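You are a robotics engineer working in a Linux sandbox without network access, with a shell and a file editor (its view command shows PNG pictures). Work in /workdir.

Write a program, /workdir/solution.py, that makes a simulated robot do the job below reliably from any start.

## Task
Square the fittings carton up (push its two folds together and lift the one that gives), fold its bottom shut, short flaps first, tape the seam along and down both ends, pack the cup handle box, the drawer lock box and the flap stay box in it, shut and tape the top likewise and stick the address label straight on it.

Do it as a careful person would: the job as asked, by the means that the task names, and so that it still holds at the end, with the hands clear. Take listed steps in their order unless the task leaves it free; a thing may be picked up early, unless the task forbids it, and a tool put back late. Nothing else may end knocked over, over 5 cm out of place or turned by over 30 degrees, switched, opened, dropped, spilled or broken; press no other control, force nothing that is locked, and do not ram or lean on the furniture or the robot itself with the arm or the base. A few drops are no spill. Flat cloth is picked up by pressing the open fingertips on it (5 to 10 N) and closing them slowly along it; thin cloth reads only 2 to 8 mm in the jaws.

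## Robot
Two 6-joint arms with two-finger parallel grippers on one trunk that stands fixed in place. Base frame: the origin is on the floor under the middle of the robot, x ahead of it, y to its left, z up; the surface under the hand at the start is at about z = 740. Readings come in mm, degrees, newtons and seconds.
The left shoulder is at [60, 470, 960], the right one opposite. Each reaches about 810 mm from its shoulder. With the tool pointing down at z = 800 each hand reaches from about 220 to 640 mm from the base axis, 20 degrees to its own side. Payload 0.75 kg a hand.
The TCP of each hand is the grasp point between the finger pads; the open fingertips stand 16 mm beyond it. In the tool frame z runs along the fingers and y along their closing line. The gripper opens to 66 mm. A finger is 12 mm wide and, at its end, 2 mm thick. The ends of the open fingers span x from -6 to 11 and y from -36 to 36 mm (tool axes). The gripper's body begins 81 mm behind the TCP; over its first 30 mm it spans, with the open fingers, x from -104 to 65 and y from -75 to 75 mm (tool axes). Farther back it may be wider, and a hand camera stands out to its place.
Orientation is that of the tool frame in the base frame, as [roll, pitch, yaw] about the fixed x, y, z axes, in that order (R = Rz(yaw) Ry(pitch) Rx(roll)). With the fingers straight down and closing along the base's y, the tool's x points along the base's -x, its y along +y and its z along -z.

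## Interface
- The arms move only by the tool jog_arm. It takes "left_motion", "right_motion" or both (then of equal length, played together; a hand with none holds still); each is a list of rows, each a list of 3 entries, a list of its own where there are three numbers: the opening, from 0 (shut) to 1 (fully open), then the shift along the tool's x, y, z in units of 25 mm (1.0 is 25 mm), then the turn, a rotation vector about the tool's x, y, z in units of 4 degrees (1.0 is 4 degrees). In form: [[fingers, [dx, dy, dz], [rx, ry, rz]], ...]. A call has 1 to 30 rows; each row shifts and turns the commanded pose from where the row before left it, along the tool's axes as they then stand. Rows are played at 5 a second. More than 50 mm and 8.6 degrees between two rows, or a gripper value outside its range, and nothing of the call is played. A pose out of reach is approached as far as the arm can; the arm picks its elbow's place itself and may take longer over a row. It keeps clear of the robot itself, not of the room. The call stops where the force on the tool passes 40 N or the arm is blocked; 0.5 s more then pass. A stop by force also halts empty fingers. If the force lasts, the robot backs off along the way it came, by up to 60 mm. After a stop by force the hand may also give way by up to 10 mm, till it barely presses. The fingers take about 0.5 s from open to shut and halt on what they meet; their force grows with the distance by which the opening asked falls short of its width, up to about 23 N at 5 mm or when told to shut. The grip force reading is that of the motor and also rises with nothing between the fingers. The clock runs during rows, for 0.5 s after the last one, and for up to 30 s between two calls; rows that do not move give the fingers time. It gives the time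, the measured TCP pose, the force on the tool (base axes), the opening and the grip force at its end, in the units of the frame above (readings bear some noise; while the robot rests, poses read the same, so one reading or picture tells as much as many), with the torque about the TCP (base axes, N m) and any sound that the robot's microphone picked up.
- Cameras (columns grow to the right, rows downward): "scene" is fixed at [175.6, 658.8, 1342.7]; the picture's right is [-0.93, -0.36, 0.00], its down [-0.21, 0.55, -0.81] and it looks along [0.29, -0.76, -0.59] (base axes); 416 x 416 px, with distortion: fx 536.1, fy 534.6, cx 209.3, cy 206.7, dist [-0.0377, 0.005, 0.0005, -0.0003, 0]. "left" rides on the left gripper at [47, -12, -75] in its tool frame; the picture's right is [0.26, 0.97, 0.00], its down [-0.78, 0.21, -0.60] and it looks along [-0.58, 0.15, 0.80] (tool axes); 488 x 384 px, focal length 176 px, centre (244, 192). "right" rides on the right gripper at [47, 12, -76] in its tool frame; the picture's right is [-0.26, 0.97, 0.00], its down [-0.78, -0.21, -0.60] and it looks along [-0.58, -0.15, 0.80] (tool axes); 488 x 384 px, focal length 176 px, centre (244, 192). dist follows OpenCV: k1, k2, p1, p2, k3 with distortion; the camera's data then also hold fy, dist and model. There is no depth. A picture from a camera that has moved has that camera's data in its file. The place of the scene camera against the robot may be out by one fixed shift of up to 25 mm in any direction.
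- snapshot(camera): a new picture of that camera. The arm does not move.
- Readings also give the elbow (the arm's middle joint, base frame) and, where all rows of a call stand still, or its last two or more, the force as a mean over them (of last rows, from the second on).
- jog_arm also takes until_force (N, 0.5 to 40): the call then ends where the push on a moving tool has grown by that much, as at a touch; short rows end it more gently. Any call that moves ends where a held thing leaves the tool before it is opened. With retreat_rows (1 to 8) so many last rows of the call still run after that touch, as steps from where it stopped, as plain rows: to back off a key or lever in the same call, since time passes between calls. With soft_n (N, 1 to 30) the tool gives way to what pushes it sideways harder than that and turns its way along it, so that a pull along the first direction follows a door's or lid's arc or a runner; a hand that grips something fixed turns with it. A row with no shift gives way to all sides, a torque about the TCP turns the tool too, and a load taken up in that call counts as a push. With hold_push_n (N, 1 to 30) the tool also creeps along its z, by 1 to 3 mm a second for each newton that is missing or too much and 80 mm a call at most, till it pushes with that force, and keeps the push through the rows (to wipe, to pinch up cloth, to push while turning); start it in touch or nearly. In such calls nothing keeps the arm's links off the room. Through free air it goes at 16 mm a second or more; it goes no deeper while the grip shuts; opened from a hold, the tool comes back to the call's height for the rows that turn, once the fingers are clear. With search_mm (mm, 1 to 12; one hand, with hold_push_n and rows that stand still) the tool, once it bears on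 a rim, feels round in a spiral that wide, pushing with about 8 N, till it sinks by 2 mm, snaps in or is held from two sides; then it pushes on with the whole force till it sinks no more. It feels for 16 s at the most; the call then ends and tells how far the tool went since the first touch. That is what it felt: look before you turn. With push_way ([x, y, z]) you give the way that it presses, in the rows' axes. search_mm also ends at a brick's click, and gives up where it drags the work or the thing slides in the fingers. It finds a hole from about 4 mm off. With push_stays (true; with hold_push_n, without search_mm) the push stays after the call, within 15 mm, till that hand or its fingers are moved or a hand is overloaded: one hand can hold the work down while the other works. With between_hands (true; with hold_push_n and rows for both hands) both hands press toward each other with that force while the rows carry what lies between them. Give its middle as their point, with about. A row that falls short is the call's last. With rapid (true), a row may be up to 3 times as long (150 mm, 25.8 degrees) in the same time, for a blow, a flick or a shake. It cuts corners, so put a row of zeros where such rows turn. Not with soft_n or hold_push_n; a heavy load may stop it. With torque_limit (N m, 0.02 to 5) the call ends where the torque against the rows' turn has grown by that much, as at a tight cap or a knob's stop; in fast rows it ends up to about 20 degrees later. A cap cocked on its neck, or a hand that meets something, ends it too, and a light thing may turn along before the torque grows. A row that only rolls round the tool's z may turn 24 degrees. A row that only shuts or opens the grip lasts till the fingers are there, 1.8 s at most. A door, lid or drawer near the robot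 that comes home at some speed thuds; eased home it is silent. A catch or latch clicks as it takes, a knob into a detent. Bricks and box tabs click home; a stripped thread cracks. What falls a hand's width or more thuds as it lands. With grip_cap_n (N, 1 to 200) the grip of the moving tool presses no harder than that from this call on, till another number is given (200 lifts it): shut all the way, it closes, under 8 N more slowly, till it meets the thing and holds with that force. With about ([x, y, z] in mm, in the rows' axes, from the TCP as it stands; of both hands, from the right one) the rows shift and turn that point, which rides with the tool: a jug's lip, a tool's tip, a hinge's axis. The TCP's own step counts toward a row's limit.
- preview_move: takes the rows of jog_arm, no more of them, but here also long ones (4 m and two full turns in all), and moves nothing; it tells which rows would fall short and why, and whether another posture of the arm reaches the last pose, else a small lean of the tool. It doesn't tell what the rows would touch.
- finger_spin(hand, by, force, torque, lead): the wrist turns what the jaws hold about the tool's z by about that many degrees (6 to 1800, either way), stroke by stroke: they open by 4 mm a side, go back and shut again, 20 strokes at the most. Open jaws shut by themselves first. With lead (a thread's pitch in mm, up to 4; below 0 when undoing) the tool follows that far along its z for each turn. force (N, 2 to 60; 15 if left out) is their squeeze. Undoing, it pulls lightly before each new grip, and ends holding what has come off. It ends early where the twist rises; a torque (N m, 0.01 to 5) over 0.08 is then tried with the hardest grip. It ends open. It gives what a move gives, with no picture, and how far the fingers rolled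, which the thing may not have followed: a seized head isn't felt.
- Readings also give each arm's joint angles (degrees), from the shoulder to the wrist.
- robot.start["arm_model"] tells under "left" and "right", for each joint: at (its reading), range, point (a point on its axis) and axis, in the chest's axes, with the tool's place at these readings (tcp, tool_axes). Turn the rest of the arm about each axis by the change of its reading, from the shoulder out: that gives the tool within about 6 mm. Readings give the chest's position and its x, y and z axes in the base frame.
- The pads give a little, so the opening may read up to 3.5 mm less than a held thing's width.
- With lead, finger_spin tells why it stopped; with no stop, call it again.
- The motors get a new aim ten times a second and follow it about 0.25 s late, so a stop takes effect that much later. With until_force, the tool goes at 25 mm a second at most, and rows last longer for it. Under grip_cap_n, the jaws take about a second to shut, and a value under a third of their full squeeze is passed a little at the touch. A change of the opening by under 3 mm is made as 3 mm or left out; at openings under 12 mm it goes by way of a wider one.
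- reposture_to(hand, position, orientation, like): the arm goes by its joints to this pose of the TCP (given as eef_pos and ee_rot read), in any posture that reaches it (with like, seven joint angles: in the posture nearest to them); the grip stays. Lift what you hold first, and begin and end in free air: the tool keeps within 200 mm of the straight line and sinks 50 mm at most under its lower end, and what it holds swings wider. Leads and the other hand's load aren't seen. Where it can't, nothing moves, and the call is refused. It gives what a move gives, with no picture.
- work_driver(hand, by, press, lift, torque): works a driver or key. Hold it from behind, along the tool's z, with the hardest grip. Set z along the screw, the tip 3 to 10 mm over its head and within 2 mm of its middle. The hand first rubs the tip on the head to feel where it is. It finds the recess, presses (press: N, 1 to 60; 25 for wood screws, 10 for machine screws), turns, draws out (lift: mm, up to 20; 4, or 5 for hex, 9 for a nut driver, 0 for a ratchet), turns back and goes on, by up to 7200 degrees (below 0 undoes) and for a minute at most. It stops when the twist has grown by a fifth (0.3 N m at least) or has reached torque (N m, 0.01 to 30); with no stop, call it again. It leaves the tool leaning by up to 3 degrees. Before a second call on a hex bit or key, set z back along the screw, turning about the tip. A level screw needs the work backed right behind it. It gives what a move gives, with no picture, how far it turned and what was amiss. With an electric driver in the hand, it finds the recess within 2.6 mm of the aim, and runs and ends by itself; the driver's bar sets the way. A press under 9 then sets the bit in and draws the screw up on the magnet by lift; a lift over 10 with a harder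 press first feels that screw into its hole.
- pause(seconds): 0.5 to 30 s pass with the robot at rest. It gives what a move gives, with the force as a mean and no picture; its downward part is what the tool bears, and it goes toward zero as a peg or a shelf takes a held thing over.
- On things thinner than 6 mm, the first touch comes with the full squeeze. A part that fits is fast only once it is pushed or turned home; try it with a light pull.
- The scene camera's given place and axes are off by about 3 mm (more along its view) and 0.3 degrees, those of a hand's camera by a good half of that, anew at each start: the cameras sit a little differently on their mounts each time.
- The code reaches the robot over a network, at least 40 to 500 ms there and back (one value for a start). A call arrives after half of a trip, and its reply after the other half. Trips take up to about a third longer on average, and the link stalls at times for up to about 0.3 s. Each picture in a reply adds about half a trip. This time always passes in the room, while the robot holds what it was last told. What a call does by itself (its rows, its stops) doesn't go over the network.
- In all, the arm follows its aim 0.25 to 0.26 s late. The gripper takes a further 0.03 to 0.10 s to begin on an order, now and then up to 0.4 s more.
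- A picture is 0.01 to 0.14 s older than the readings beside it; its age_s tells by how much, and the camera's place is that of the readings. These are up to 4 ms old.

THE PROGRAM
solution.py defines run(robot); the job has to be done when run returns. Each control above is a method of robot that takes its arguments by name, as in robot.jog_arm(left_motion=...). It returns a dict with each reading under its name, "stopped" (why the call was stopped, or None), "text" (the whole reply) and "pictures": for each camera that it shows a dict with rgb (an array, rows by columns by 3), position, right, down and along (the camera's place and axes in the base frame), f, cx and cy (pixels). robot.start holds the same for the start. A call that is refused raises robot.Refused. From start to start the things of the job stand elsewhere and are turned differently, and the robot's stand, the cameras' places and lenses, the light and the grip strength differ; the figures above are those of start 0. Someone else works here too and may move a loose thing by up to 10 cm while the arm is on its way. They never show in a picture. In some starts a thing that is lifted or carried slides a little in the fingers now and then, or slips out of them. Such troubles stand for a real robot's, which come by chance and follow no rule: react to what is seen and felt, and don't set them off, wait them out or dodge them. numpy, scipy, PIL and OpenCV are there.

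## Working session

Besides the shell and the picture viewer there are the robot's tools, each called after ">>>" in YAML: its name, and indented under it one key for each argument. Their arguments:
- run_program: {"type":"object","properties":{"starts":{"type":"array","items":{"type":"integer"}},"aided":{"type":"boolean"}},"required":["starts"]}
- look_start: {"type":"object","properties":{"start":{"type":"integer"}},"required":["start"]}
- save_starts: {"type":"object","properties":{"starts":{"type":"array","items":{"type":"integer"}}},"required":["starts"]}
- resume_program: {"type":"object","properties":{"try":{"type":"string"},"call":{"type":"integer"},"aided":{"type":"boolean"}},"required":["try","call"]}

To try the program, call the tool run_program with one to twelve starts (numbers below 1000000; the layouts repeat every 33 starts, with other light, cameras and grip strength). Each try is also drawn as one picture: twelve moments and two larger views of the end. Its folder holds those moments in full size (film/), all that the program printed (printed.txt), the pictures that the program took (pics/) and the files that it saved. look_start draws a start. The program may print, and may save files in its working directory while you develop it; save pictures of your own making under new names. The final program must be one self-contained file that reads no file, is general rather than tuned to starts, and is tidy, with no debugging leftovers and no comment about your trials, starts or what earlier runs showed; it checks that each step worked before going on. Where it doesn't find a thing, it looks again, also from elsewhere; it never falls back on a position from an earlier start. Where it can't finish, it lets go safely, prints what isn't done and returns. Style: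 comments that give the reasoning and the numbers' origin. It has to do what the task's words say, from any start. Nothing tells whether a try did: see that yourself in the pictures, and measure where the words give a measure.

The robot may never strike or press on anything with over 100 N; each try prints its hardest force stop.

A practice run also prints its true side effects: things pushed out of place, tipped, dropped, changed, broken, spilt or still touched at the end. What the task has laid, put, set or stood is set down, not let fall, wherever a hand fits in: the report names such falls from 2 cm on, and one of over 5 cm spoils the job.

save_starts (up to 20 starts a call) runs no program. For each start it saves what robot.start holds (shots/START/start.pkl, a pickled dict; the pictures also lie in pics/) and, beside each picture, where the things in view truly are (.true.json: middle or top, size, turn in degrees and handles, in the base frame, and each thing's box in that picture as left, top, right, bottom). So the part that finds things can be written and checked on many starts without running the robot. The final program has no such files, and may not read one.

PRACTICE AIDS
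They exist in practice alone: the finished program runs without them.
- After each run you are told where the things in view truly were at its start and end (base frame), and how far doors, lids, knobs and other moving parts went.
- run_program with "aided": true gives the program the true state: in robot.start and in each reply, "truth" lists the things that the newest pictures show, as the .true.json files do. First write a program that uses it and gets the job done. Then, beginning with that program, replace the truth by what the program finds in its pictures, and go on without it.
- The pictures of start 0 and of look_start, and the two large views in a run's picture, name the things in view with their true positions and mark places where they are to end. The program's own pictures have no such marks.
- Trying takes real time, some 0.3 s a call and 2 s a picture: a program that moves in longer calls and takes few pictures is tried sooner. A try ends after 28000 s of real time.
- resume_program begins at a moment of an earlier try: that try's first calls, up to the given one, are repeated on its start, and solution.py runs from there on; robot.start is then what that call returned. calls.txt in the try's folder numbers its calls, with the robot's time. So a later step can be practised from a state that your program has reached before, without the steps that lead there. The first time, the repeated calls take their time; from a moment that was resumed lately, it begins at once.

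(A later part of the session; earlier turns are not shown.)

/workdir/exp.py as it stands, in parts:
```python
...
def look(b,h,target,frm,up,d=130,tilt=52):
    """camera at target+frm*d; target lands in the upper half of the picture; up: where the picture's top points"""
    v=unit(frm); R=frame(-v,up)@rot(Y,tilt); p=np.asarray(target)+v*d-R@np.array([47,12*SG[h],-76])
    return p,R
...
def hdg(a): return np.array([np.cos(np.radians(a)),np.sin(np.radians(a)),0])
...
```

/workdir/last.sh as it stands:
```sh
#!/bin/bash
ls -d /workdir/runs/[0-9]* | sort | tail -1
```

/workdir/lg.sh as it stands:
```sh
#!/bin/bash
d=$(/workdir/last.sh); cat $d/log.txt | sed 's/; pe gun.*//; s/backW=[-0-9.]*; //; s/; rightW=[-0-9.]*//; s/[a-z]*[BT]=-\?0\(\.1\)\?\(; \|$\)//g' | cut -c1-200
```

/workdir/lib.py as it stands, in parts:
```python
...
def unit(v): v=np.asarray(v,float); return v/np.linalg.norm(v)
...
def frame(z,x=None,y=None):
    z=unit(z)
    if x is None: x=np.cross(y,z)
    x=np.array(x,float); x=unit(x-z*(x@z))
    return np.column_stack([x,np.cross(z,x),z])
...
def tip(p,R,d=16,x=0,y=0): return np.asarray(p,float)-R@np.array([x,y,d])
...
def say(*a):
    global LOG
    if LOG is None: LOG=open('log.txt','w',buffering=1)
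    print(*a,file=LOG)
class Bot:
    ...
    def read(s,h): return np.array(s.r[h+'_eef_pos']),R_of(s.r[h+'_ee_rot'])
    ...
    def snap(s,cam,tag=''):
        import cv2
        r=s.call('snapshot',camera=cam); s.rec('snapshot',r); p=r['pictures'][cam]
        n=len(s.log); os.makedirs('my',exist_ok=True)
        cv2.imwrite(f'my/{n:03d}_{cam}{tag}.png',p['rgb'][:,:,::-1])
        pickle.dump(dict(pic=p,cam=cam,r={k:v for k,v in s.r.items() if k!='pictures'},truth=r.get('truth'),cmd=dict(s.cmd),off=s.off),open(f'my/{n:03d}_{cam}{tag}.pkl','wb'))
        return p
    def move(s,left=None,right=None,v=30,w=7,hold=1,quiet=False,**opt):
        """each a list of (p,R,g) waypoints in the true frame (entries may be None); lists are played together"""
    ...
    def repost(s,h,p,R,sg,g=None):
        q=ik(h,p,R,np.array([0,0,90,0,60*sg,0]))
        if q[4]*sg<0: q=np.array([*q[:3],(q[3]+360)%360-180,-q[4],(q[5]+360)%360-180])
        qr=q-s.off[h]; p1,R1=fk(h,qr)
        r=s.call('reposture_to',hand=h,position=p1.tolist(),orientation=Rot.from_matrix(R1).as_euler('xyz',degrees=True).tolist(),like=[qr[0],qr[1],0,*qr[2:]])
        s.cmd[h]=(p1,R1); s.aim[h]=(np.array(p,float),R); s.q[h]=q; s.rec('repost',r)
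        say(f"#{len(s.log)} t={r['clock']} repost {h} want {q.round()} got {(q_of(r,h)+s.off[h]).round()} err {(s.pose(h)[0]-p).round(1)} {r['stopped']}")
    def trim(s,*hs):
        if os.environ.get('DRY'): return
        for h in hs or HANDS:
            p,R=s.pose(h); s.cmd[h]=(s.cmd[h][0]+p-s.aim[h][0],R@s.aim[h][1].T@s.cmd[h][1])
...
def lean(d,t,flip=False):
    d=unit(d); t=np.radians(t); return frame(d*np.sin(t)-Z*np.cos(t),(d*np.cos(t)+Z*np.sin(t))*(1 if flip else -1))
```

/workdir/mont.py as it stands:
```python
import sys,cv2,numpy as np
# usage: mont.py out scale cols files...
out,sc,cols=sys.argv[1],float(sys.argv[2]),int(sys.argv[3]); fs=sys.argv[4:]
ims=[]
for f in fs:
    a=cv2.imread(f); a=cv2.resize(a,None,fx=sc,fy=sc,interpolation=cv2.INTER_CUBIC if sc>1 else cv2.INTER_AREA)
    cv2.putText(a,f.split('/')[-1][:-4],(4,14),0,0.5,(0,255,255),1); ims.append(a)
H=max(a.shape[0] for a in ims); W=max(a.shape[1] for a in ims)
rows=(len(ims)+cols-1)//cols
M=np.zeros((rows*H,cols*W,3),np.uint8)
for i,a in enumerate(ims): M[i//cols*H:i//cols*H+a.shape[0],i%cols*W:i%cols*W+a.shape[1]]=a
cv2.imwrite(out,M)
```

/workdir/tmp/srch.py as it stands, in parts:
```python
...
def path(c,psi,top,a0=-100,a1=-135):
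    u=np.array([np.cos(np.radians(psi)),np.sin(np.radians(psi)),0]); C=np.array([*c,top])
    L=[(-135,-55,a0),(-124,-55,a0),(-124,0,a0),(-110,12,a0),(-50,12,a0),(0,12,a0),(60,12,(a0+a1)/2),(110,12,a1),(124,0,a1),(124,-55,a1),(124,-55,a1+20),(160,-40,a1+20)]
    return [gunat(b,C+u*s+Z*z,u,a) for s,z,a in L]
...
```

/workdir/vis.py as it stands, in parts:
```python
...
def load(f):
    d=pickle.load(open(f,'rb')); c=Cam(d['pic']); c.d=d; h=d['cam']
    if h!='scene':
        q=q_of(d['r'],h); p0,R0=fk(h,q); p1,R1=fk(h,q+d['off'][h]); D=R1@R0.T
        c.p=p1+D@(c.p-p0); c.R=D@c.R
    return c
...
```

View /workdir/tmp/m.png

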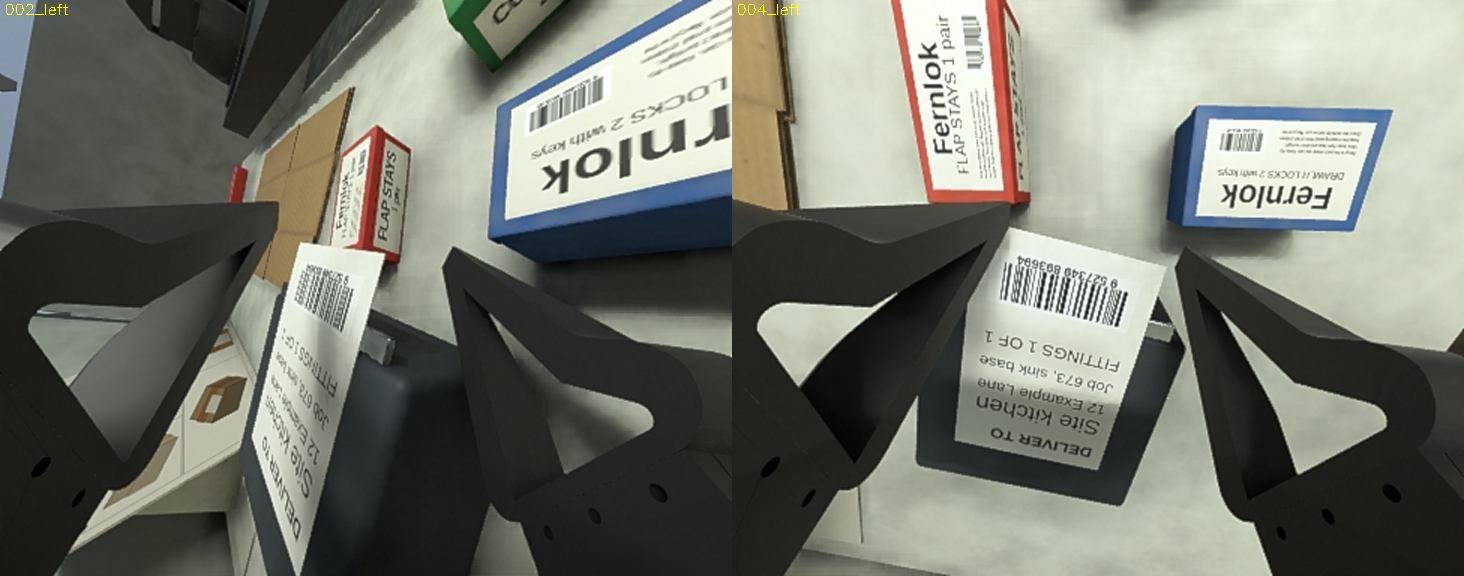

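```bash
cd /workdir; cat >> exp.py <<'E'
def LP(p,d,phi,g=None,sg=1):
    """fingertips at p, pointing along d and phi below the horizontal, closing axis in the upright plane"""
    z=unit(d)*np.cos(np.radians(phi))-Z*np.sin(np.radians(phi)); R=frame(z,sg*np.cross(Z,d)); return tip(p,R),R,g
def lab(b,cam='right'):
    b.snap(cam); t=b.truth['address label']; say('   label',t['centre'],t['yaw'],t['tilt'],t['foot_top_z'])
E
cat > solution.py <<'E'
import sys; sys.path.insert(0,'/workdir')
from exp import *
def run(robot):
    b=Bot(robot); E=np.array([448,140,815.]); d=X; sg=SGN
    b.move(right=look(b,'right',[470,130,815],[0,-1,0.45],-X,d=190,tilt=40))
    b.repost('left',*LP(E-d*60+Z*70,d,30,sg=sg)[:2],1)
    b.move(left=LP(E-d*25+Z*10,d,20,0.4,sg)); b.trim('left'); b.move(left=[LP(E-d*10,d,20,0.4,sg),LP(E+d*14-Z*1,d,20,0.4,sg)],v=8); lab(b); b.snap('left')
    b.move(left=LP(E+d*14-Z*1,d,20,0.0,sg),hold=5,grip_cap_n=200); lab(b); b.snap('left')
    b.move(left=LP(E-d*15+Z*5,d,20,0.0,sg),v=5); lab(b)
    b.move(left=LP(E-d*50+Z*50,d,10,0.0,sg),v=8); lab(b); b.snap('left')
SGN=1
E
python3 dry.py 27; grep repost tmp/dry/log.txt; sed -i 's/SGN=1/SGN=-1/' solution.py;  python3 dry.py 27; grep repost tmp/dry/log.txt
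```

```text
dry lines 4
dry lines 4Traceback (most recent call last):
  File "/workdir/dry.py", line 42, in <module>
    try: runpy.run_path('/workdir/solution.py')['run'](Fake(int(a[0]) if a else 27,*( (a[1],int(a[2])) if len(a)>1 else ())))
         ~~~~~~~~~~~~~~~~~~~~~~~~~~~~~~~~~~~~~~~~~~~~~^^^^^^^^^^^^^^^^^^^^^^^^^^^^^^^^^^^^^^^^^^^^^^^^^^^^^^^^^^^^^^^^^^^^^^^
  File "/workdir/solution.py", line 5, in run
    b.move(right=look(b,'right',[470,130,815],[0,-1,0.45],-X,d=190,tilt=40))
    ~~~~~~^^^^^^^^^^^^^^^^^^^^^^^^^^^^^^^^^^^^^^^^^^^^^^^^^^^^^^^^^^^^^^^^^^
  File "/workdir/lib.py", line 109, in move
    if q is None: raise RuntimeError(f'unreachable {h} {p}')
                  ^^^^^^^^^^^^^^^^^^^^^^^^^^^^^^^^^^^^^^^^^^
RuntimeError: unreachable right [448.39  11.45 863.67]
Traceback (most recent call last):
  File "/workdir/dry.py", line 42, in <module>
    try: runpy.run_path('/workdir/solution.py')['run'](Fake(int(a[0]) if a else 27,*( (a[1],int(a[2])) if len(a)>1 else ())))
         ~~~~~~~~~~~~~~~~~~~~~~~~~~~~~~~~~~~~~~~~~~~~~^^^^^^^^^^^^^^^^^^^^^^^^^^^^^^^^^^^^^^^^^^^^^^^^^^^^^^^^^^^^^^^^^^^^^^^
  File "/workdir/solution.py", line 5, in run
    b.move(right=look(b,'right',[470,130,815],[0,-1,0.45],-X,d=190,tilt=40))
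    ~~~~~~^^^^^^^^^^^^^^^^^^^^^^^^^^^^^^^^^^^^^^^^^^^^^^^^^^^^^^^^^^^^^^^^^^
  File "/workdir/lib.py", line 109, in move
    if q is None: raise RuntimeError(f'unreachable {h} {p}')
                  ^^^^^^^^^^^^^^^^^^^^^^^^^^^^^^^^^^^^^^^^^^
RuntimeError: unreachable right [448.39  11.45 863.67]
```

```bash
cd /workdir; python3 - <<'E'
s=open('solution.py').read()
s=s.replace("look(b,'right',[470,130,815],[0,-1,0.45],-X,d=190,tilt=40)","look(b,'right',[450,110,815],[0,-1,0.3],-Z,d=190,tilt=55)")
open('solution.py','w').write(s)
E
python3 dry.py 27; cat tmp/dry/log.txt | cut -c1-120| head -3; sed -i 's/SGN=-1/SGN=1/' solution.py;  python3 dry.py 27; grep repost tmp/dry/log.txt
```

```text
dry lines 11
#1 t=0.0 r [462.  -3. 812.] err [-0.8  1.4 -1. ] a0.3 F [ 0.  0. -0.] o 65.9
#2 t=0.0 repost left want [  67.   21.  118.  -85.   53. -139.] got [  67.   21.  118.  -85.   53. -139.] err [ 0. -0.  
#3 t=0.0 l [408. 140. 830.] err [ 1.5 -1.3 -0. ] a0.3 F [ 0. -0. -0.] o 65.9
dry lines 11
#2 t=0.0 repost left want [ 67.  21. 118. -85.  53.  41.] got [ 67.  21. 118. -85.  53.  41.] err [ 0. -0.  0.] None
```

>>> run_program:
  starts: [27]
  aided: true

```text
start 27: the program ran to its end; ended at 16 s after 14 calls; force stops 0; side effects: carton label is still touched; picture: runs/054_start27/film.png
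truly, at the start (base frame, mm): fittings carton middle [380.0, -155.0, 742.0], turned -90.0 degrees; cup handle box middle [277.0, 168.0, 761.0], turned 119.0 degrees; fittings carton inside top [335.0, -155.0, 818.0], turned -90.0 degrees; drawer lock box middle [398.0, 225.0, 760.0], turned -78.0 degrees; flap stay box middle [404.0, 70.0, 757.0], turned -167.0 degrees; address label middle [505.0, 140.0, 815.0], turned -90.0 degrees; fittings carton back wall middle [380.0, -305.0, 751.0], turned to 178.0 degrees (shut 90.0, open 0.0); fittings carton back bottom flap middle [291.0, -305.0, 751.0], turned to 0.0 degrees (shut 90.0, open 0.0); fittings carton left wall middle [380.0, -120.0, 748.0], turned to 2.0 degrees (shut 90.0, open 0.0); fittings carton front bottom flap middle [291.0, -155.0, 742.0], turned to 0.0 degrees (shut 90.0, open 0.0); fittings carton left bottom flap middle [295.0, -120.0, 748.0], turned to 0.0 degrees (shut 90.0, open 0.0); fittings carton back top flap middle [469.0, -305.0, 751.0], turned to 0.0 degrees (shut 90.0, open 0.0); fittings carton front top flap middle [469.0, -155.0, 742.0], turned to 0.0 degrees (shut 90.0, open 0.0); fittings carton left top flap middle [465.0, -120.0, 748.0], turned to 0.0 degrees (shut 90.0, open 0.0); label feeder middle [531.0, 140.0, 777.0], turned -90.0 degrees; leaflet middle [739.0, -230.0, 873.0], turned -90.0 degrees
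truly, at the end (base frame, mm): fittings carton middle [380.0, -155.0, 742.0], turned -90.0 degrees; cup handle box middle [289.0, 163.0, 761.0], turned 115.0 degrees; fittings carton inside top [335.0, -155.0, 818.0], turned -90.0 degrees; drawer lock box middle [398.0, 225.0, 760.0], turned -78.0 degrees; flap stay box middle [404.0, 70.0, 757.0], turned -167.0 degrees; address label middle [438.0, 148.0, 845.0], turned -89.0 degrees; fittings carton left top flap middle [465.0, -120.0, 748.0], turned to 0.0 degrees (shut 90.0, open 0.0); fittings carton left wall middle [380.0, -120.0, 748.0], turned to 2.0 degrees (shut 90.0, open 0.0); label feeder middle [531.0, 140.0, 777.0], turned -90.0 degrees; fittings carton front top flap middle [469.0, -155.0, 742.0], turned to 0.0 degrees (shut 90.0, open 0.0); fittings carton left bottom flap middle [295.0, -120.0, 748.0], turned to 0.0 degrees (shut 90.0, open 0.0); fittings carton front bottom flap middle [291.0, -155.0, 742.0], turned to 0.0 degrees (shut 90.0, open 0.0); fittings carton back top flap middle [469.0, -305.0, 751.0], turned to 0.0 degrees (shut 90.0, open 0.0); fittings carton back wall middle [380.0, -305.0, 751.0], turned to 178.0 degrees (shut 90.0, open 0.0); leaflet middle [739.0, -230.0, 873.0], turned -90.0 degrees; fittings carton back bottom flap middle [291.0, -305.0, 751.0], turned to 0.0 degrees (shut 90.0, open 0.0)
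truly, parts that move: fittings carton back wall turns from 90 (shut) to 0 (open) degrees: 178 at the start, 178 to 178 on the way, 178 at the end; fittings carton back bottom flap turns from 90 (shut) to 0 (open) degrees: 0 at the start, 0 to 0 on the way, 0 at the end; fittings carton left wall turns from 90 (shut) to 0 (open) degrees: 2 at the start, 2 to 2 on the way, 2 at the end; fittings carton front bottom flap turns from 90 (shut) to 0 (open) degrees: 0 at the start, 0 to 0 on the way, 0 at the end; fittings carton left bottom flap turns from 90 (shut) to 0 (open) degrees: 0 at the start, 0 to 0 on the way, 0 at the end; fittings carton back top flap turns from 90 (shut) to 0 (open) degrees: 0 at the start, 0 to 0 on the way, 0 at the end; fittings carton front top flap turns from 90 (shut) to 0 (open) degrees: 0 at the start, 0 to 0 on the way, 0 at the end; fittings carton left top flap turns from 90 (shut) to 0 (open) degrees: 0 at the start, 0 to 0 on the way, 0 at the end
```

```bash
cd /workdir; ./lg.sh; d=$(./last.sh)/my; python3 mont.py tmp/m.png 0.8 4 $d/*.png
```

```text
#1 t=3.6 r [462.  -3. 812.] err [ 0.5 -1.1 -0.7] a0.3 F [-4. -4.  0.] o 65.9
#2 t=6.0 repost left want [ 67.  21. 118. -85.  53.  41.] got [ 67.  21. 118. -84.  53.  41.] err [ 0.4  1.1 -2. ] None
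#3 t=7.4 l [408. 140. 830.] err [-1.8  2.1 -4.8] a1.1 F [-3.  3.  6.] o 26.1
#4 t=9.5 l [447. 140. 819.] err [-0.8 -5.4  5.8] a1.6 F [-3.  1. 12.] o 26.1
   label [505.0, 140.0, 815.0] -90.0 0 [814.0, 816.0]
#7 t=11.7 l [447. 140. 819.] err [ 0.  -5.5  8. ] a1.4 F [-6.  4. 12.] o 0.0
   label [506.0, 140.0, 821.0] -90.0 0 [815.0, 827.0]
#10 t=13.9 l [418. 140. 825.] err [3.4 2.3 1.4] a0.9 F [ 3. -2.  0.] o 0.0
   label [480.0, 149.0, 820.0] -89.0 8 [813.0, 827.0]
#12 t=16.1 l [382. 140. 868.] err [ 0.4  1.4 -1.3] a0.5 F [ 1. -3. -2.] o 0.0
   label [438.0, 148.0, 845.0] -89.0 26 [823.0, 867.0]
```

View /workdir/tmp/m.png

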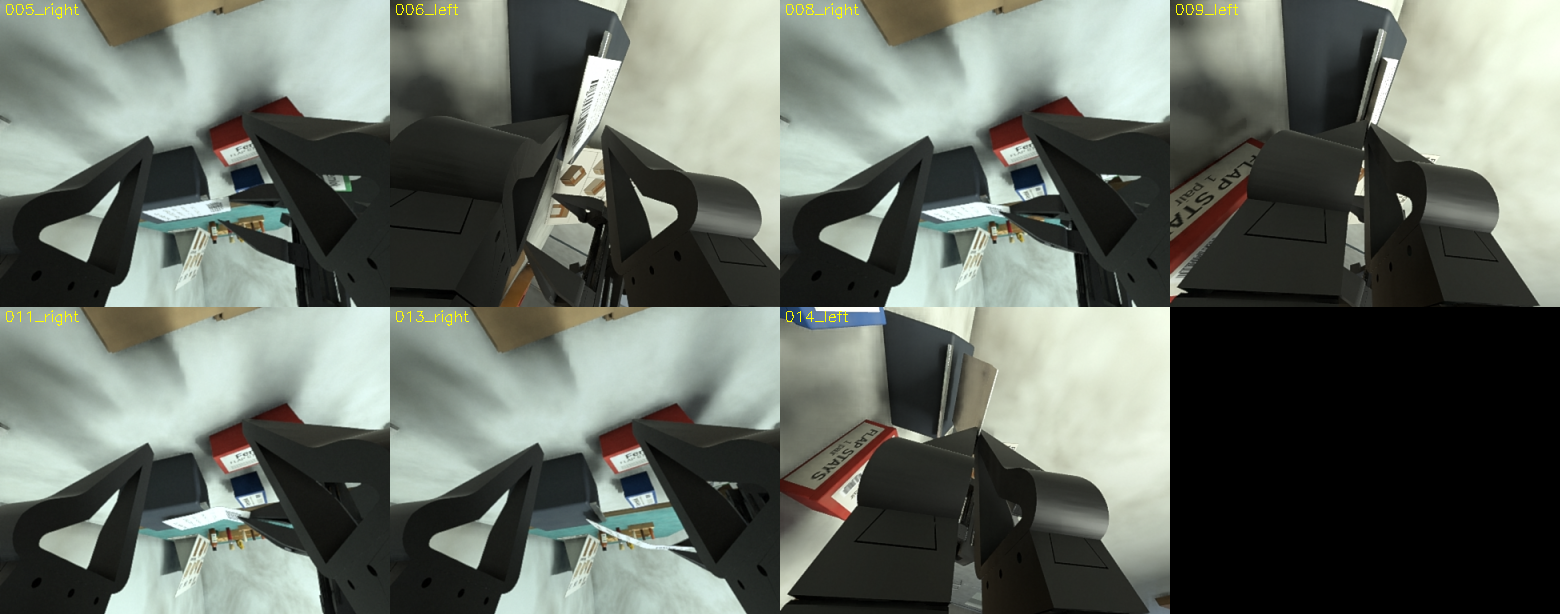

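```bash
cd /workdir; ls runs/050_start27/film | tail -4; python3 - <<'E'
import cv2,numpy as np
a=cv2.imread('runs/050_start27/film.png')[600:,:640]
b=cv2.imread('runs/049_start27/my/210_left.png')[230:384,30:240][::-1,::-1]
b=cv2.resize(b,None,fx=400/154,fy=400/154,interpolation=cv2.INTER_CUBIC)
cv2.imwrite('tmp/m.png',np.hstack([a[:400,100:540],b[:400]]))
E
ls tmp/*leaf* tmp/*.png | head -30; grep -l goal shots/27/pics/* | head
```

```text
08_491s.png
09_505s.png
10_525s.png
11_525s.png
tmp/a.png
tmp/b.png
tmp/c.png
tmp/d.png
tmp/m.pngls: cannot access 'tmp/*leaf*': No such file or directory
```

View /workdir/tmp/m.png

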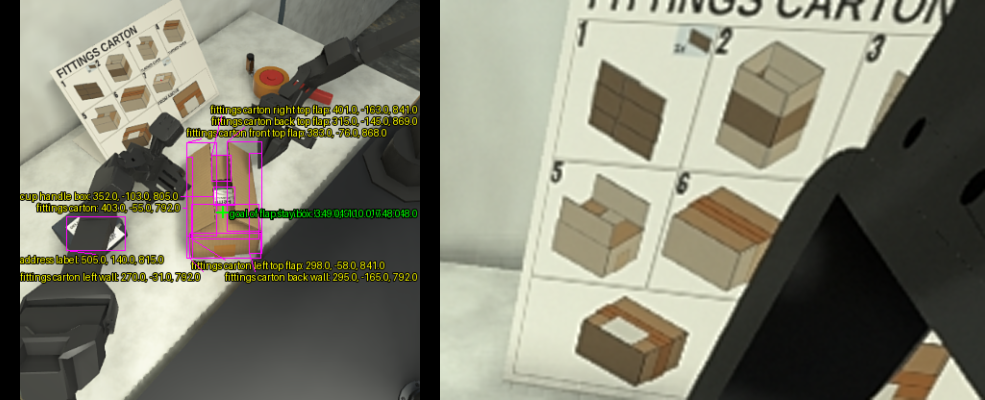

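```bash
cd /workdir
cat > solution.py <<'E'
import sys; sys.path.insert(0,'/workdir')
from exp import *
def run(robot):
    b=Bot(robot,'054',14); d=-Y; T=np.array([380,-65,748.])
    b.move(right=look(b,'right',[720,-230,830],[-1,0,0.35],-Z,d=230,tilt=45)); b.snap('right')
    RP=lean(Y,35)
    b.move(right=(tip([380,-230,800],RP),RP,0.0))
    def A(th,phi,dz=0,g=0.0): return LP(T+d*100-d*100*np.cos(np.radians(th))+Z*(100*np.sin(np.radians(th))+dz),d,phi,g)
    b.move(left=[LP([390,100,900],hdg(-45),30,0.0),A(55,40,40)]); b.trim(); lab(b)
    for th,phi in ((55,40),(45,40),(30,40),(15,42),(4,42)):
        b.move(left=A(th,phi),v=6); lab(b)
    b.move(right=[(tip([380,-150,775],RP),RP),(tip([380,-150,749],RP),RP,0.0,-Z*6)],v=10); lab(b,'scene')
    b.move(left=A(4,42,0,0.2),hold=3); lab(b,'left')
    b.move(left=LP(T-d*35+Z*12,d,42,0.2),v=4); lab(b,'left')
    b.move(left=LP(T-d*80+Z*80,d,42,0.2)); lab(b,'left')
    b.move(right=[(tip([380,-55,749],RP),RP,0.0,-Z*6)],v=10); b.move(right=(tip([380,-100,800],RP),RP)); lab(b,'right')
E
python3 dry.py 27 054 14
```

```text
  !! reach left -3 q5min 14 [  52.   44.   72.   55.   35. -166.] @ #18 t=16.1 l [380. -95. 880.] err [-0.5 -1.2 -1.1] a0.3 F [ 
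  !! reach left -5 q5min 32 [  51.   47.   76.   66.   32. -180.] @ #22 t=16.1 l [380. -82. 829.] err [1.6 0.  9.5] a0.8 F [ 1. 
  !! reach left -4 q5min 31 [ 50.  47.  80.  73.  31. 172.] @ #24 t=16.1 l [380. -66. 808.] err [0.4 1.6 0.1] a0.3 F [ 1. 
dry lines 28
```

>>> resume_program:
  try: "runs/054_start27"
  call: 14
  aided: true

```text
start 27: the program crashed; ended at 26 s after 6 calls; force stops 0; side effects: carton label is still touched; picture: runs/055_start27/film.png
truly, at the start (base frame, mm): fittings carton middle [380.0, -155.0, 742.0], turned -90.0 degrees; cup handle box middle [277.0, 168.0, 761.0], turned 119.0 degrees; fittings carton inside top [335.0, -155.0, 818.0], turned -90.0 degrees; drawer lock box middle [398.0, 225.0, 760.0], turned -78.0 degrees; flap stay box middle [404.0, 70.0, 757.0], turned -167.0 degrees; address label middle [505.0, 140.0, 815.0], turned -90.0 degrees; fittings carton back wall middle [380.0, -305.0, 751.0], turned to 178.0 degrees (shut 90.0, open 0.0); fittings carton back bottom flap middle [291.0, -305.0, 751.0], turned to 0.0 degrees (shut 90.0, open 0.0); fittings carton left wall middle [380.0, -120.0, 748.0], turned to 2.0 degrees (shut 90.0, open 0.0); fittings carton front bottom flap middle [291.0, -155.0, 742.0], turned to 0.0 degrees (shut 90.0, open 0.0); fittings carton left bottom flap middle [295.0, -120.0, 748.0], turned to 0.0 degrees (shut 90.0, open 0.0); fittings carton back top flap middle [469.0, -305.0, 751.0], turned to 0.0 degrees (shut 90.0, open 0.0); fittings carton front top flap middle [469.0, -155.0, 742.0], turned to 0.0 degrees (shut 90.0, open 0.0); fittings carton left top flap middle [465.0, -120.0, 748.0], turned to 0.0 degrees (shut 90.0, open 0.0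); label feeder middle [531.0, 140.0, 777.0], turned -90.0 degrees; leaflet middle [739.0, -230.0, 873.0], turned -90.0 degrees
truly, at the end (base frame, mm): fittings carton middle [380.0, -155.0, 742.0], turned -90.0 degrees; cup handle box middle [289.0, 163.0, 761.0], turned 115.0 degrees; fittings carton inside top [335.0, -155.0, 818.0], turned -90.0 degrees; drawer lock box middle [398.0, 225.0, 760.0], turned -78.0 degrees; flap stay box middle [404.0, 70.0, 757.0], turned -167.0 degrees; address label middle [414.0, 63.0, 866.0], turned -138.0 degrees; fittings carton back wall middle [380.0, -305.0, 751.0], turned to 178.0 degrees (shut 90.0, open 0.0); fittings carton back bottom flap middle [291.0, -305.0, 751.0], turned to 0.0 degrees (shut 90.0, open 0.0); fittings carton back top flap middle [469.0, -305.0, 751.0], turned to 0.0 degrees (shut 90.0, open 0.0); fittings carton left wall middle [380.0, -120.0, 748.0], turned to 2.0 degrees (shut 90.0, open 0.0); fittings carton front bottom flap middle [291.0, -155.0, 742.0], turned to 0.0 degrees (shut 90.0, open 0.0); fittings carton front top flap middle [469.0, -155.0, 742.0], turned to 0.0 degrees (shut 90.0, open 0.0); fittings carton left bottom flap middle [295.0, -120.0, 748.0], turned to 0.0 degrees (shut 90.0, open 0.0); fittings carton left top flap middle [465.0, -120.0, 748.0], turned to 0.0 degrees (shut 90.0, open 0.0); label feeder middle [531.0, 140.0, 777.0], turned -90.0 degrees; red tape gun middle [404.0, -566.0, 769.0], turned 10.0 degrees
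truly, parts that move: fittings carton back wall turns from 90 (shut) to 0 (open) degrees: 178 at the start, 178 to 178 on the way, 178 at the end; fittings carton back bottom flap turns from 90 (shut) to 0 (open) degrees: 0 at the start, 0 to 0 on the way, 0 at the end; fittings carton left wall turns from 90 (shut) to 0 (open) degrees: 2 at the start, 2 to 2 on the way, 2 at the end; fittings carton front bottom flap turns from 90 (shut) to 0 (open) degrees: 0 at the start, 0 to 0 on the way, 0 at the end; fittings carton left bottom flap turns from 90 (shut) to 0 (open) degrees: 0 at the start, 0 to 0 on the way, 0 at the end; fittings carton back top flap turns from 90 (shut) to 0 (open) degrees: 0 at the start, 0 to 0 on the way, 0 at the end; fittings carton front top flap turns from 90 (shut) to 0 (open) degrees: 0 at the start, 0 to 0 on the way, 0 at the end; fittings carton left top flap turns from 90 (shut) to 0 (open) degrees: 0 at the start, 0 to 0 on the way, 0 at the end
Traceback (most recent call last):
  File "solution.py", line 11, in run
    b.move(left=A(th,phi),v=6); lab(b)
    ~~~~~~^^^^^^^^^^^^^^^^^^^^
  File "/workdir/lib.py", line 121, in move
    r=s.call('jog_arm',**a,**opt)
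  File "/workdir/lib.py", line 72, in call
    r=getattr(s.robot,name)(**k)
Refused: row 1 steps farther than a row can; nothing moved
```

```bash
cd /workdir; ./lg.sh; d=$(./last.sh)/my; python3 mont.py tmp/m.png 0.8 4 $d/*.png
```

```text
#15 t=19.7 r [ 578. -242.  858.] err [-0.2 -0.9  0.2] a0.3 F [ 2.  1. -2.] o 65.9
#17 t=23.2 r [ 380. -239.  813.] err [0.2 3.3 3.6] a0.5 F [-1.  0.  1.] o 0.0
  !! reach left -3 q5min 14 [  52.   44.   72.   55.   35. -166.]
   {'left hand out of reach, approached as far as the arm can': 'row 9 (row 9: joint 4 at its end (1 is at the shoulder); short by 8.0 mm and 2.0 degrees)'}
#18 t=25.6 l [380. -95. 880.] err [ -0.2 187.2  25.3] a42.7 F [-3.  3.  1.] o 0.0
   label [415.0, 62.0, 868.0] -138.0 43 [831.0, 904.0]
```

View /workdir/tmp/m.png

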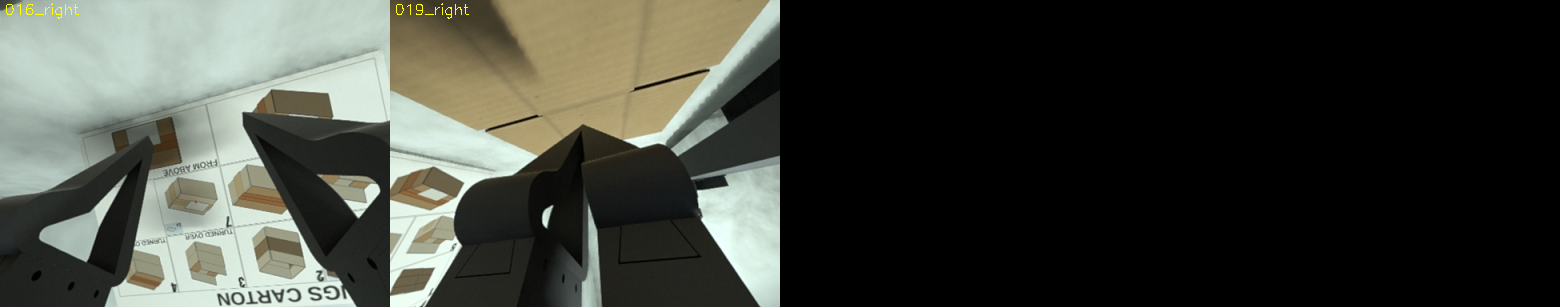

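```bash
cd /workdir; python3 - <<'E'
from vis import *
import glob
ims=[]
for f in ('runs/055_start27/my/016_right.pkl','runs/055_start27/my/019_right.pkl'):
    c=load(f); ims.append(c)
c=ims[0]
a=c.rgb[:,:,::-1][95:270,120:440][::-1,::-1]
cv2.imwrite('tmp/m.png',cv2.resize(a,None,fx=3,fy=3,interpolation=cv2.INTER_CUBIC))
E
```

```text
(no output)
```

View /workdir/tmp/m.png

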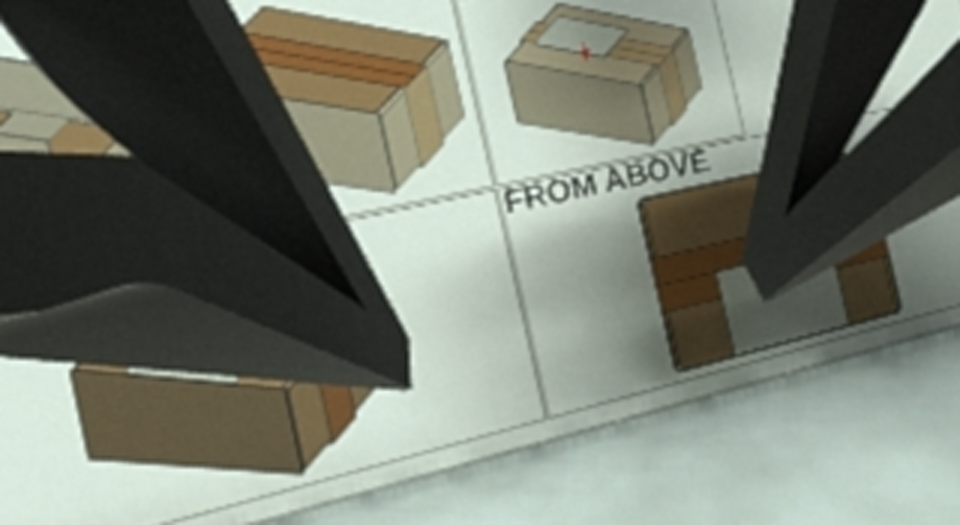

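```bash
cd /workdir
cat > solution.py <<'E'
import sys; sys.path.insert(0,'/workdir')
from exp import *
def run(robot):
    b=Bot(robot,'054',14); d=hdg(-45); T=np.array([345,-85,747.]); RP=lean(hdg(100),35)
    b.move(right=(tip(T+d*150+Z*60,RP),RP,0.0))
    def A(th,phi,dz=0,g=0.0): return LP(T+d*100-d*100*np.cos(np.radians(th))+Z*(100*np.sin(np.radians(th))+dz),d,phi,g)
    b.move(left=LP([390,100,900],hdg(0),30,0.0)); b.repost('left',*A(60,50,40)[:2],1); b.move(left=A(60,50,30)); b.trim(); lab(b)
    for th,phi in ((60,50),(48,50),(30,50),(15,48),(4,46)):
        b.move(left=A(th,phi),v=6); lab(b)
    b.move(right=[(tip(T+d*85+Z*28,RP),RP),(tip(T+d*85+Z*2,RP),RP,0.0,-Z*6)],v=10); lab(b,'scene')
    b.move(left=A(4,46,0,0.2),hold=3); lab(b,'left')
    b.move(left=LP(T-d*35+Z*12,d,46,0.2),v=4); lab(b,'left')
    b.move(left=LP(T-d*80+Z*80,d,46,0.2)); lab(b,'left')
    b.move(right=[(tip(T-d*10+Z,RP),RP,0.0,-Z*6)],v=10); b.move(right=(tip(T+d*40+Z*60,RP),RP)); lab(b,'right')
E
python3 dry.py 27 054 14; grep repost tmp/dry/log.txt
```

```text
dry lines 26
#17 t=16.1 repost left want [ 66.  45.  63. -23.  36. -55.] got [ 66.  45.  63. -23.  36. -55.] err [ 0. -0.  0.] None
```

>>> resume_program:
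  try: "runs/054_start27"
  call: 14
  aided: true

```text
start 27: the program ran to its end; ended at 45 s after 26 calls; force stops 0; side effects: none; picture: runs/056_start27/film.png
truly, at the start (base frame, mm): fittings carton middle [380.0, -155.0, 742.0], turned -90.0 degrees; cup handle box middle [277.0, 168.0, 761.0], turned 119.0 degrees; fittings carton inside top [335.0, -155.0, 818.0], turned -90.0 degrees; drawer lock box middle [398.0, 225.0, 760.0], turned -78.0 degrees; flap stay box middle [404.0, 70.0, 757.0], turned -167.0 degrees; address label middle [505.0, 140.0, 815.0], turned -90.0 degrees; fittings carton back wall middle [380.0, -305.0, 751.0], turned to 178.0 degrees (shut 90.0, open 0.0); fittings carton back bottom flap middle [291.0, -305.0, 751.0], turned to 0.0 degrees (shut 90.0, open 0.0); fittings carton left wall middle [380.0, -120.0, 748.0], turned to 2.0 degrees (shut 90.0, open 0.0); fittings carton front bottom flap middle [291.0, -155.0, 742.0], turned to 0.0 degrees (shut 90.0, open 0.0); fittings carton left bottom flap middle [295.0, -120.0, 748.0], turned to 0.0 degrees (shut 90.0, open 0.0); fittings carton back top flap middle [469.0, -305.0, 751.0], turned to 0.0 degrees (shut 90.0, open 0.0); fittings carton front top flap middle [469.0, -155.0, 742.0], turned to 0.0 degrees (shut 90.0, open 0.0); fittings carton left top flap middle [465.0, -120.0, 748.0], turned to 0.0 degrees (shut 90.0, open 0.0); label feeder middle [531.0, 140.0, 777.0], turned -90.0 degrees; leaflet middle [739.0, -230.0, 873.0], turned -90.0 degrees
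truly, at the end (base frame, mm): fittings carton middle [335.0, -110.0, 742.0], turned -90.0 degrees; cup handle box middle [289.0, 163.0, 761.0], turned 115.0 degrees; fittings carton inside top [291.0, -110.0, 818.0], turned -90.0 degrees; drawer lock box middle [398.0, 225.0, 760.0], turned -78.0 degrees; flap stay box middle [404.0, 70.0, 757.0], turned -167.0 degrees; address label middle [335.0, -62.0, 751.0], turned -134.0 degrees; fittings carton front top flap middle [424.0, -110.0, 742.0], turned to 0.1 degrees (shut 90.0, open 0.0); fittings carton left wall middle [335.0, -75.0, 748.0], turned to 2.0 degrees (shut 90.0, open 0.0); fittings carton left top flap middle [420.0, -75.0, 748.0], turned to 0.1 degrees (shut 90.0, open 0.0); fittings carton left bottom flap middle [250.0, -75.0, 748.0], turned to 0.0 degrees (shut 90.0, open 0.0); fittings carton front bottom flap middle [246.0, -110.0, 742.0], turned to 0.2 degrees (shut 90.0, open 0.0); fittings carton back wall middle [335.0, -260.0, 751.0], turned to 178.0 degrees (shut 90.0, open 0.0); fittings carton back top flap middle [424.0, -260.0, 751.0], turned to 0.0 degrees (shut 90.0, open 0.0); fittings carton back bottom flap middle [246.0, -260.0, 751.0], turned to 0.0 degrees (shut 90.0, open 0.0); label feeder middle [531.0, 140.0, 777.0], turned -90.0 degrees; leaflet middle [739.0, -230.0, 873.0], turned -90.0 degrees
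truly, parts that move: fittings carton back wall turns from 90 (shut) to 0 (open) degrees: 178 at the start, 178 to 178 on the way, 178 at the end; fittings carton back bottom flap turns from 90 (shut) to 0 (open) degrees: 0 at the start, 0 to 0 on the way, 0 at the end; fittings carton left wall turns from 90 (shut) to 0 (open) degrees: 2 at the start, 2 to 2 on the way, 2 at the end; fittings carton front bottom flap turns from 90 (shut) to 0 (open) degrees: 0 at the start, 0 to 0.2 on the way, 0.2 at the end; fittings carton left bottom flap turns from 90 (shut) to 0 (open) degrees: 0 at the start, 0 to 0 on the way, 0 at the end; fittings carton back top flap turns from 90 (shut) to 0 (open) degrees: 0 at the start, 0 to 0 on the way, 0 at the end; fittings carton front top flap turns from 90 (shut) to 0 (open) degrees: 0 at the start, 0 to 0.1 on the way, 0.1 at the end; fittings carton left top flap turns from 90 (shut) to 0 (open) degrees: 0 at the start, 0 to 0.1 on the way, 0.1 at the end
```

```bash
cd /workdir; ./lg.sh; d=$(./last.sh)/my; python3 mont.py tmp/m.png 0.8 4 $(ls $d/*.png | sed -n '1p;3p;5,6p;8,11p')
```

```text
#15 t=18.5 r [ 453. -200.  820.] err [ 1.   0.2 -0.8] a0.5 F [ 3.  2. -3.] o 0.0
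#16 t=19.9 l [376. 100. 908.] err [-2.1  1.5 -2.5] a0.5 F [-0.  1. -1.] o 0.0
#17 t=21.9 repost left want [ 66.  45.  63. -23.  36. -55.] got [ 66.  46.  64. -23.  36. -55.] err [ -2.7   3.6 -11.6] None
#18 t=22.8 l [ 373. -113.  876.] err [-2.3  2.2 -8.7] a1.1 F [ 0. -0.  0.] o 0.0
   label [399.0, -128.0, 818.0] -135.0 60 [770.0, 867.0]
#20 t=24.7 l [ 373. -113.  846.] err [ 0.1  0.6 -2.8] a0.3 F [ 1. -0.  0.] o 0.0
   label [404.0, -133.0, 797.0] -135.0 54 [752.0, 843.0]
#22 t=26.4 l [ 361. -101.  834.] err [ 1.7  1.3 -5.2] a0.3 F [ 3. -6. -2.] o 0.0
   label [399.0, -125.0, 790.0] -135.0 42 [752.0, 828.0]
#24 t=28.4 l [347. -87. 809.] err [ 0.4  0.8 -4.1] a0.3 F [ 1. -4. -2.] o 0.0
   label [388.0, -116.0, 778.0] -135.0 26 [751.0, 805.0]
#26 t=30.3 l [340. -80. 785.] err [ 1.6  0.1 -2. ] a0.6 F [ 0. -0.  1.] o 0.0
   label [384.0, -111.0, 767.0] -134.0 4 [751.0, 783.0]
   {'left hand out of reach, approached as far as the arm can': "row 4 (row 4: the arm would meet the robot's body; short by 3.0 mm and 0.0 degrees)"}
#28 t=31.8 l [337. -77. 765.] err [ 4.2 -3.5 10.8] a1.1 F [-2.  3.  9.] o 0.0
   label [384.0, -113.0, 763.0] -134.0 2 [748.0, 777.0]
#30 t=34.8 r [ 407. -154.  762.] err [-0.7  0.6  6.6] a0.4 F [-6. -6. 22.] o 0.0
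   label [384.0, -113.0, 762.0] -134.0 2 [748.0, 777.0]
#32 t=36.5 l [337. -77. 765.] err [ 1.4 -0.7  0. ] a0.4 F [ 0. -0.  2.] o 13.3
   label [381.0, -110.0, 755.0] -134.0 2 [748.0, 762.0]
#34 t=39.1 l [312. -52. 771.] err [ 1.4 -0.7 -0.6] a0.1 F [ 1. -4. -3.] o 13.3
   label [381.0, -109.0, 751.0] -134.0 2 [748.0, 754.0]
#36 t=40.6 l [281. -21. 839.] err [ 1.9 -0.6  0. ] a0.4 F [ 1. -3. -2.] o 13.3
   label [381.0, -109.0, 751.0] -134.0 2 [748.0, 753.0]
#38 t=43.5 r [340. -87. 761.] err [13.  -5.2  6.5] a1.6 F [ 5. -1.  8.] o 0.0
#39 t=44.8 r [ 375. -122.  820.] err [-1.1 -0.8 -1.3] a0.8 F [ 0.  1. -2.] o 0.0
   label [335.0, -62.0, 751.0] -134.0 2 [748.0, 753.0]
```

View /workdir/tmp/m.png

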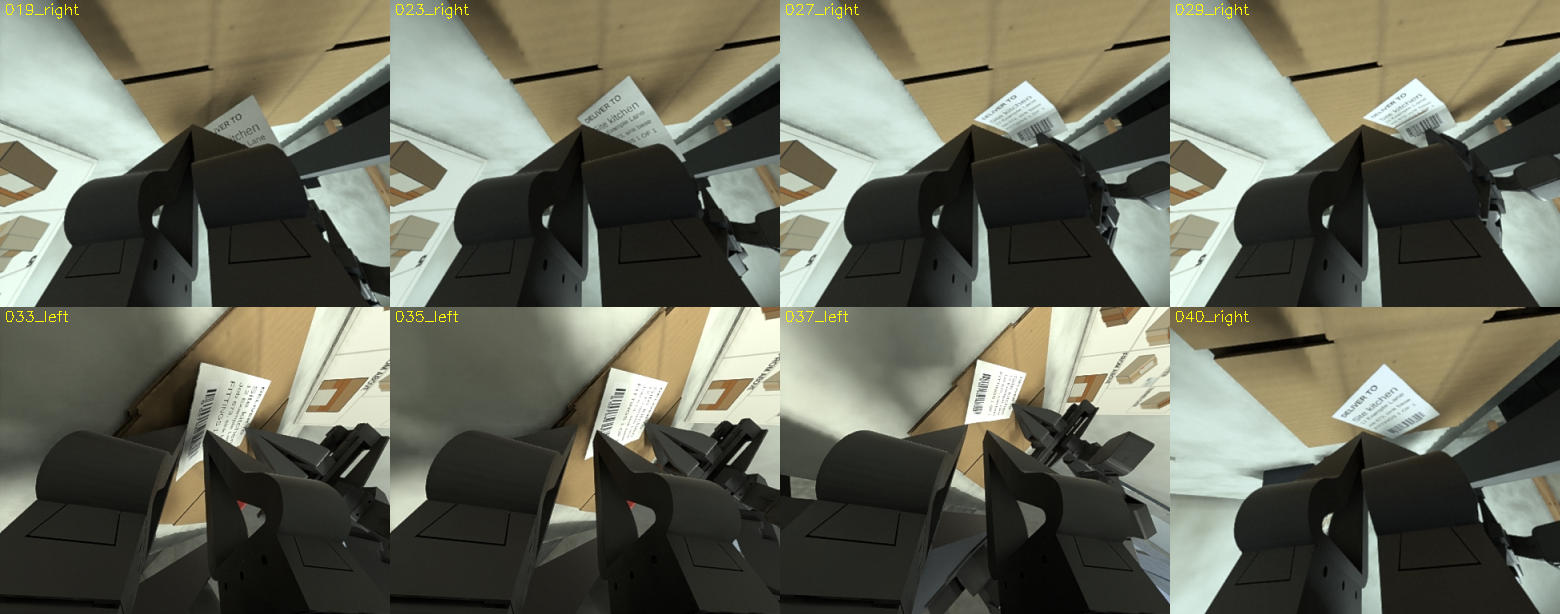

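```bash
cd /workdir
python3 - <<'E'
import json,glob,numpy as np,cv2
print(cv2.__version__, hasattr(cv2,'SIFT_create'))
for s in range(33):
    T={}
    for f in glob.glob(f'shots/{s}/pics/*.true.json'):
        for t in json.load(open(f))['things']: T[t['name']]=t
    g=lambda n:(f"{T[n]['centre'][0]:.0f},{T[n]['centre'][1]:.0f},{T[n]['yaw']:.0f}" if n in T else '-')
    c=T['fittings carton']; a=np.radians(c['yaw']); m=np.array(c['centre'][:2])+75*np.array([np.cos(a),np.sin(a)])
    gun=T.get('red tape gun')
    print(s,f"z{c['foot_top_z'][0]:.0f} c {m[0]:.0f},{m[1]:.0f},{c['yaw']:.0f}",'| f',g('label feeder'),'| lf',g('leaflet'),'| gun',(f"{gun['handles'][0][0]:.0f},{gun['handles'][0][1]:.0f},{gun['yaw']:.0f}" if gun else '-'),'|',g('cup handle box'),g('drawer lock box'),g('flap stay box'))
E
python3 mont.py tmp/m.png 0.5 6 $(for s in 0 2 4 5 8 11 13 17 21 25 31 36; do ls shots/$s/pics/*right.png; done)
```

```text
4.12.0 True
0 z740 c 458,-262,-86 | f 581,90,-90 | lf - | gun - | 332,166,-127 278,15,169 446,18,-38Traceback (most recent call last):
  File "<stdin>", line 8, in <module>
KeyError: 'fittings carton'
```

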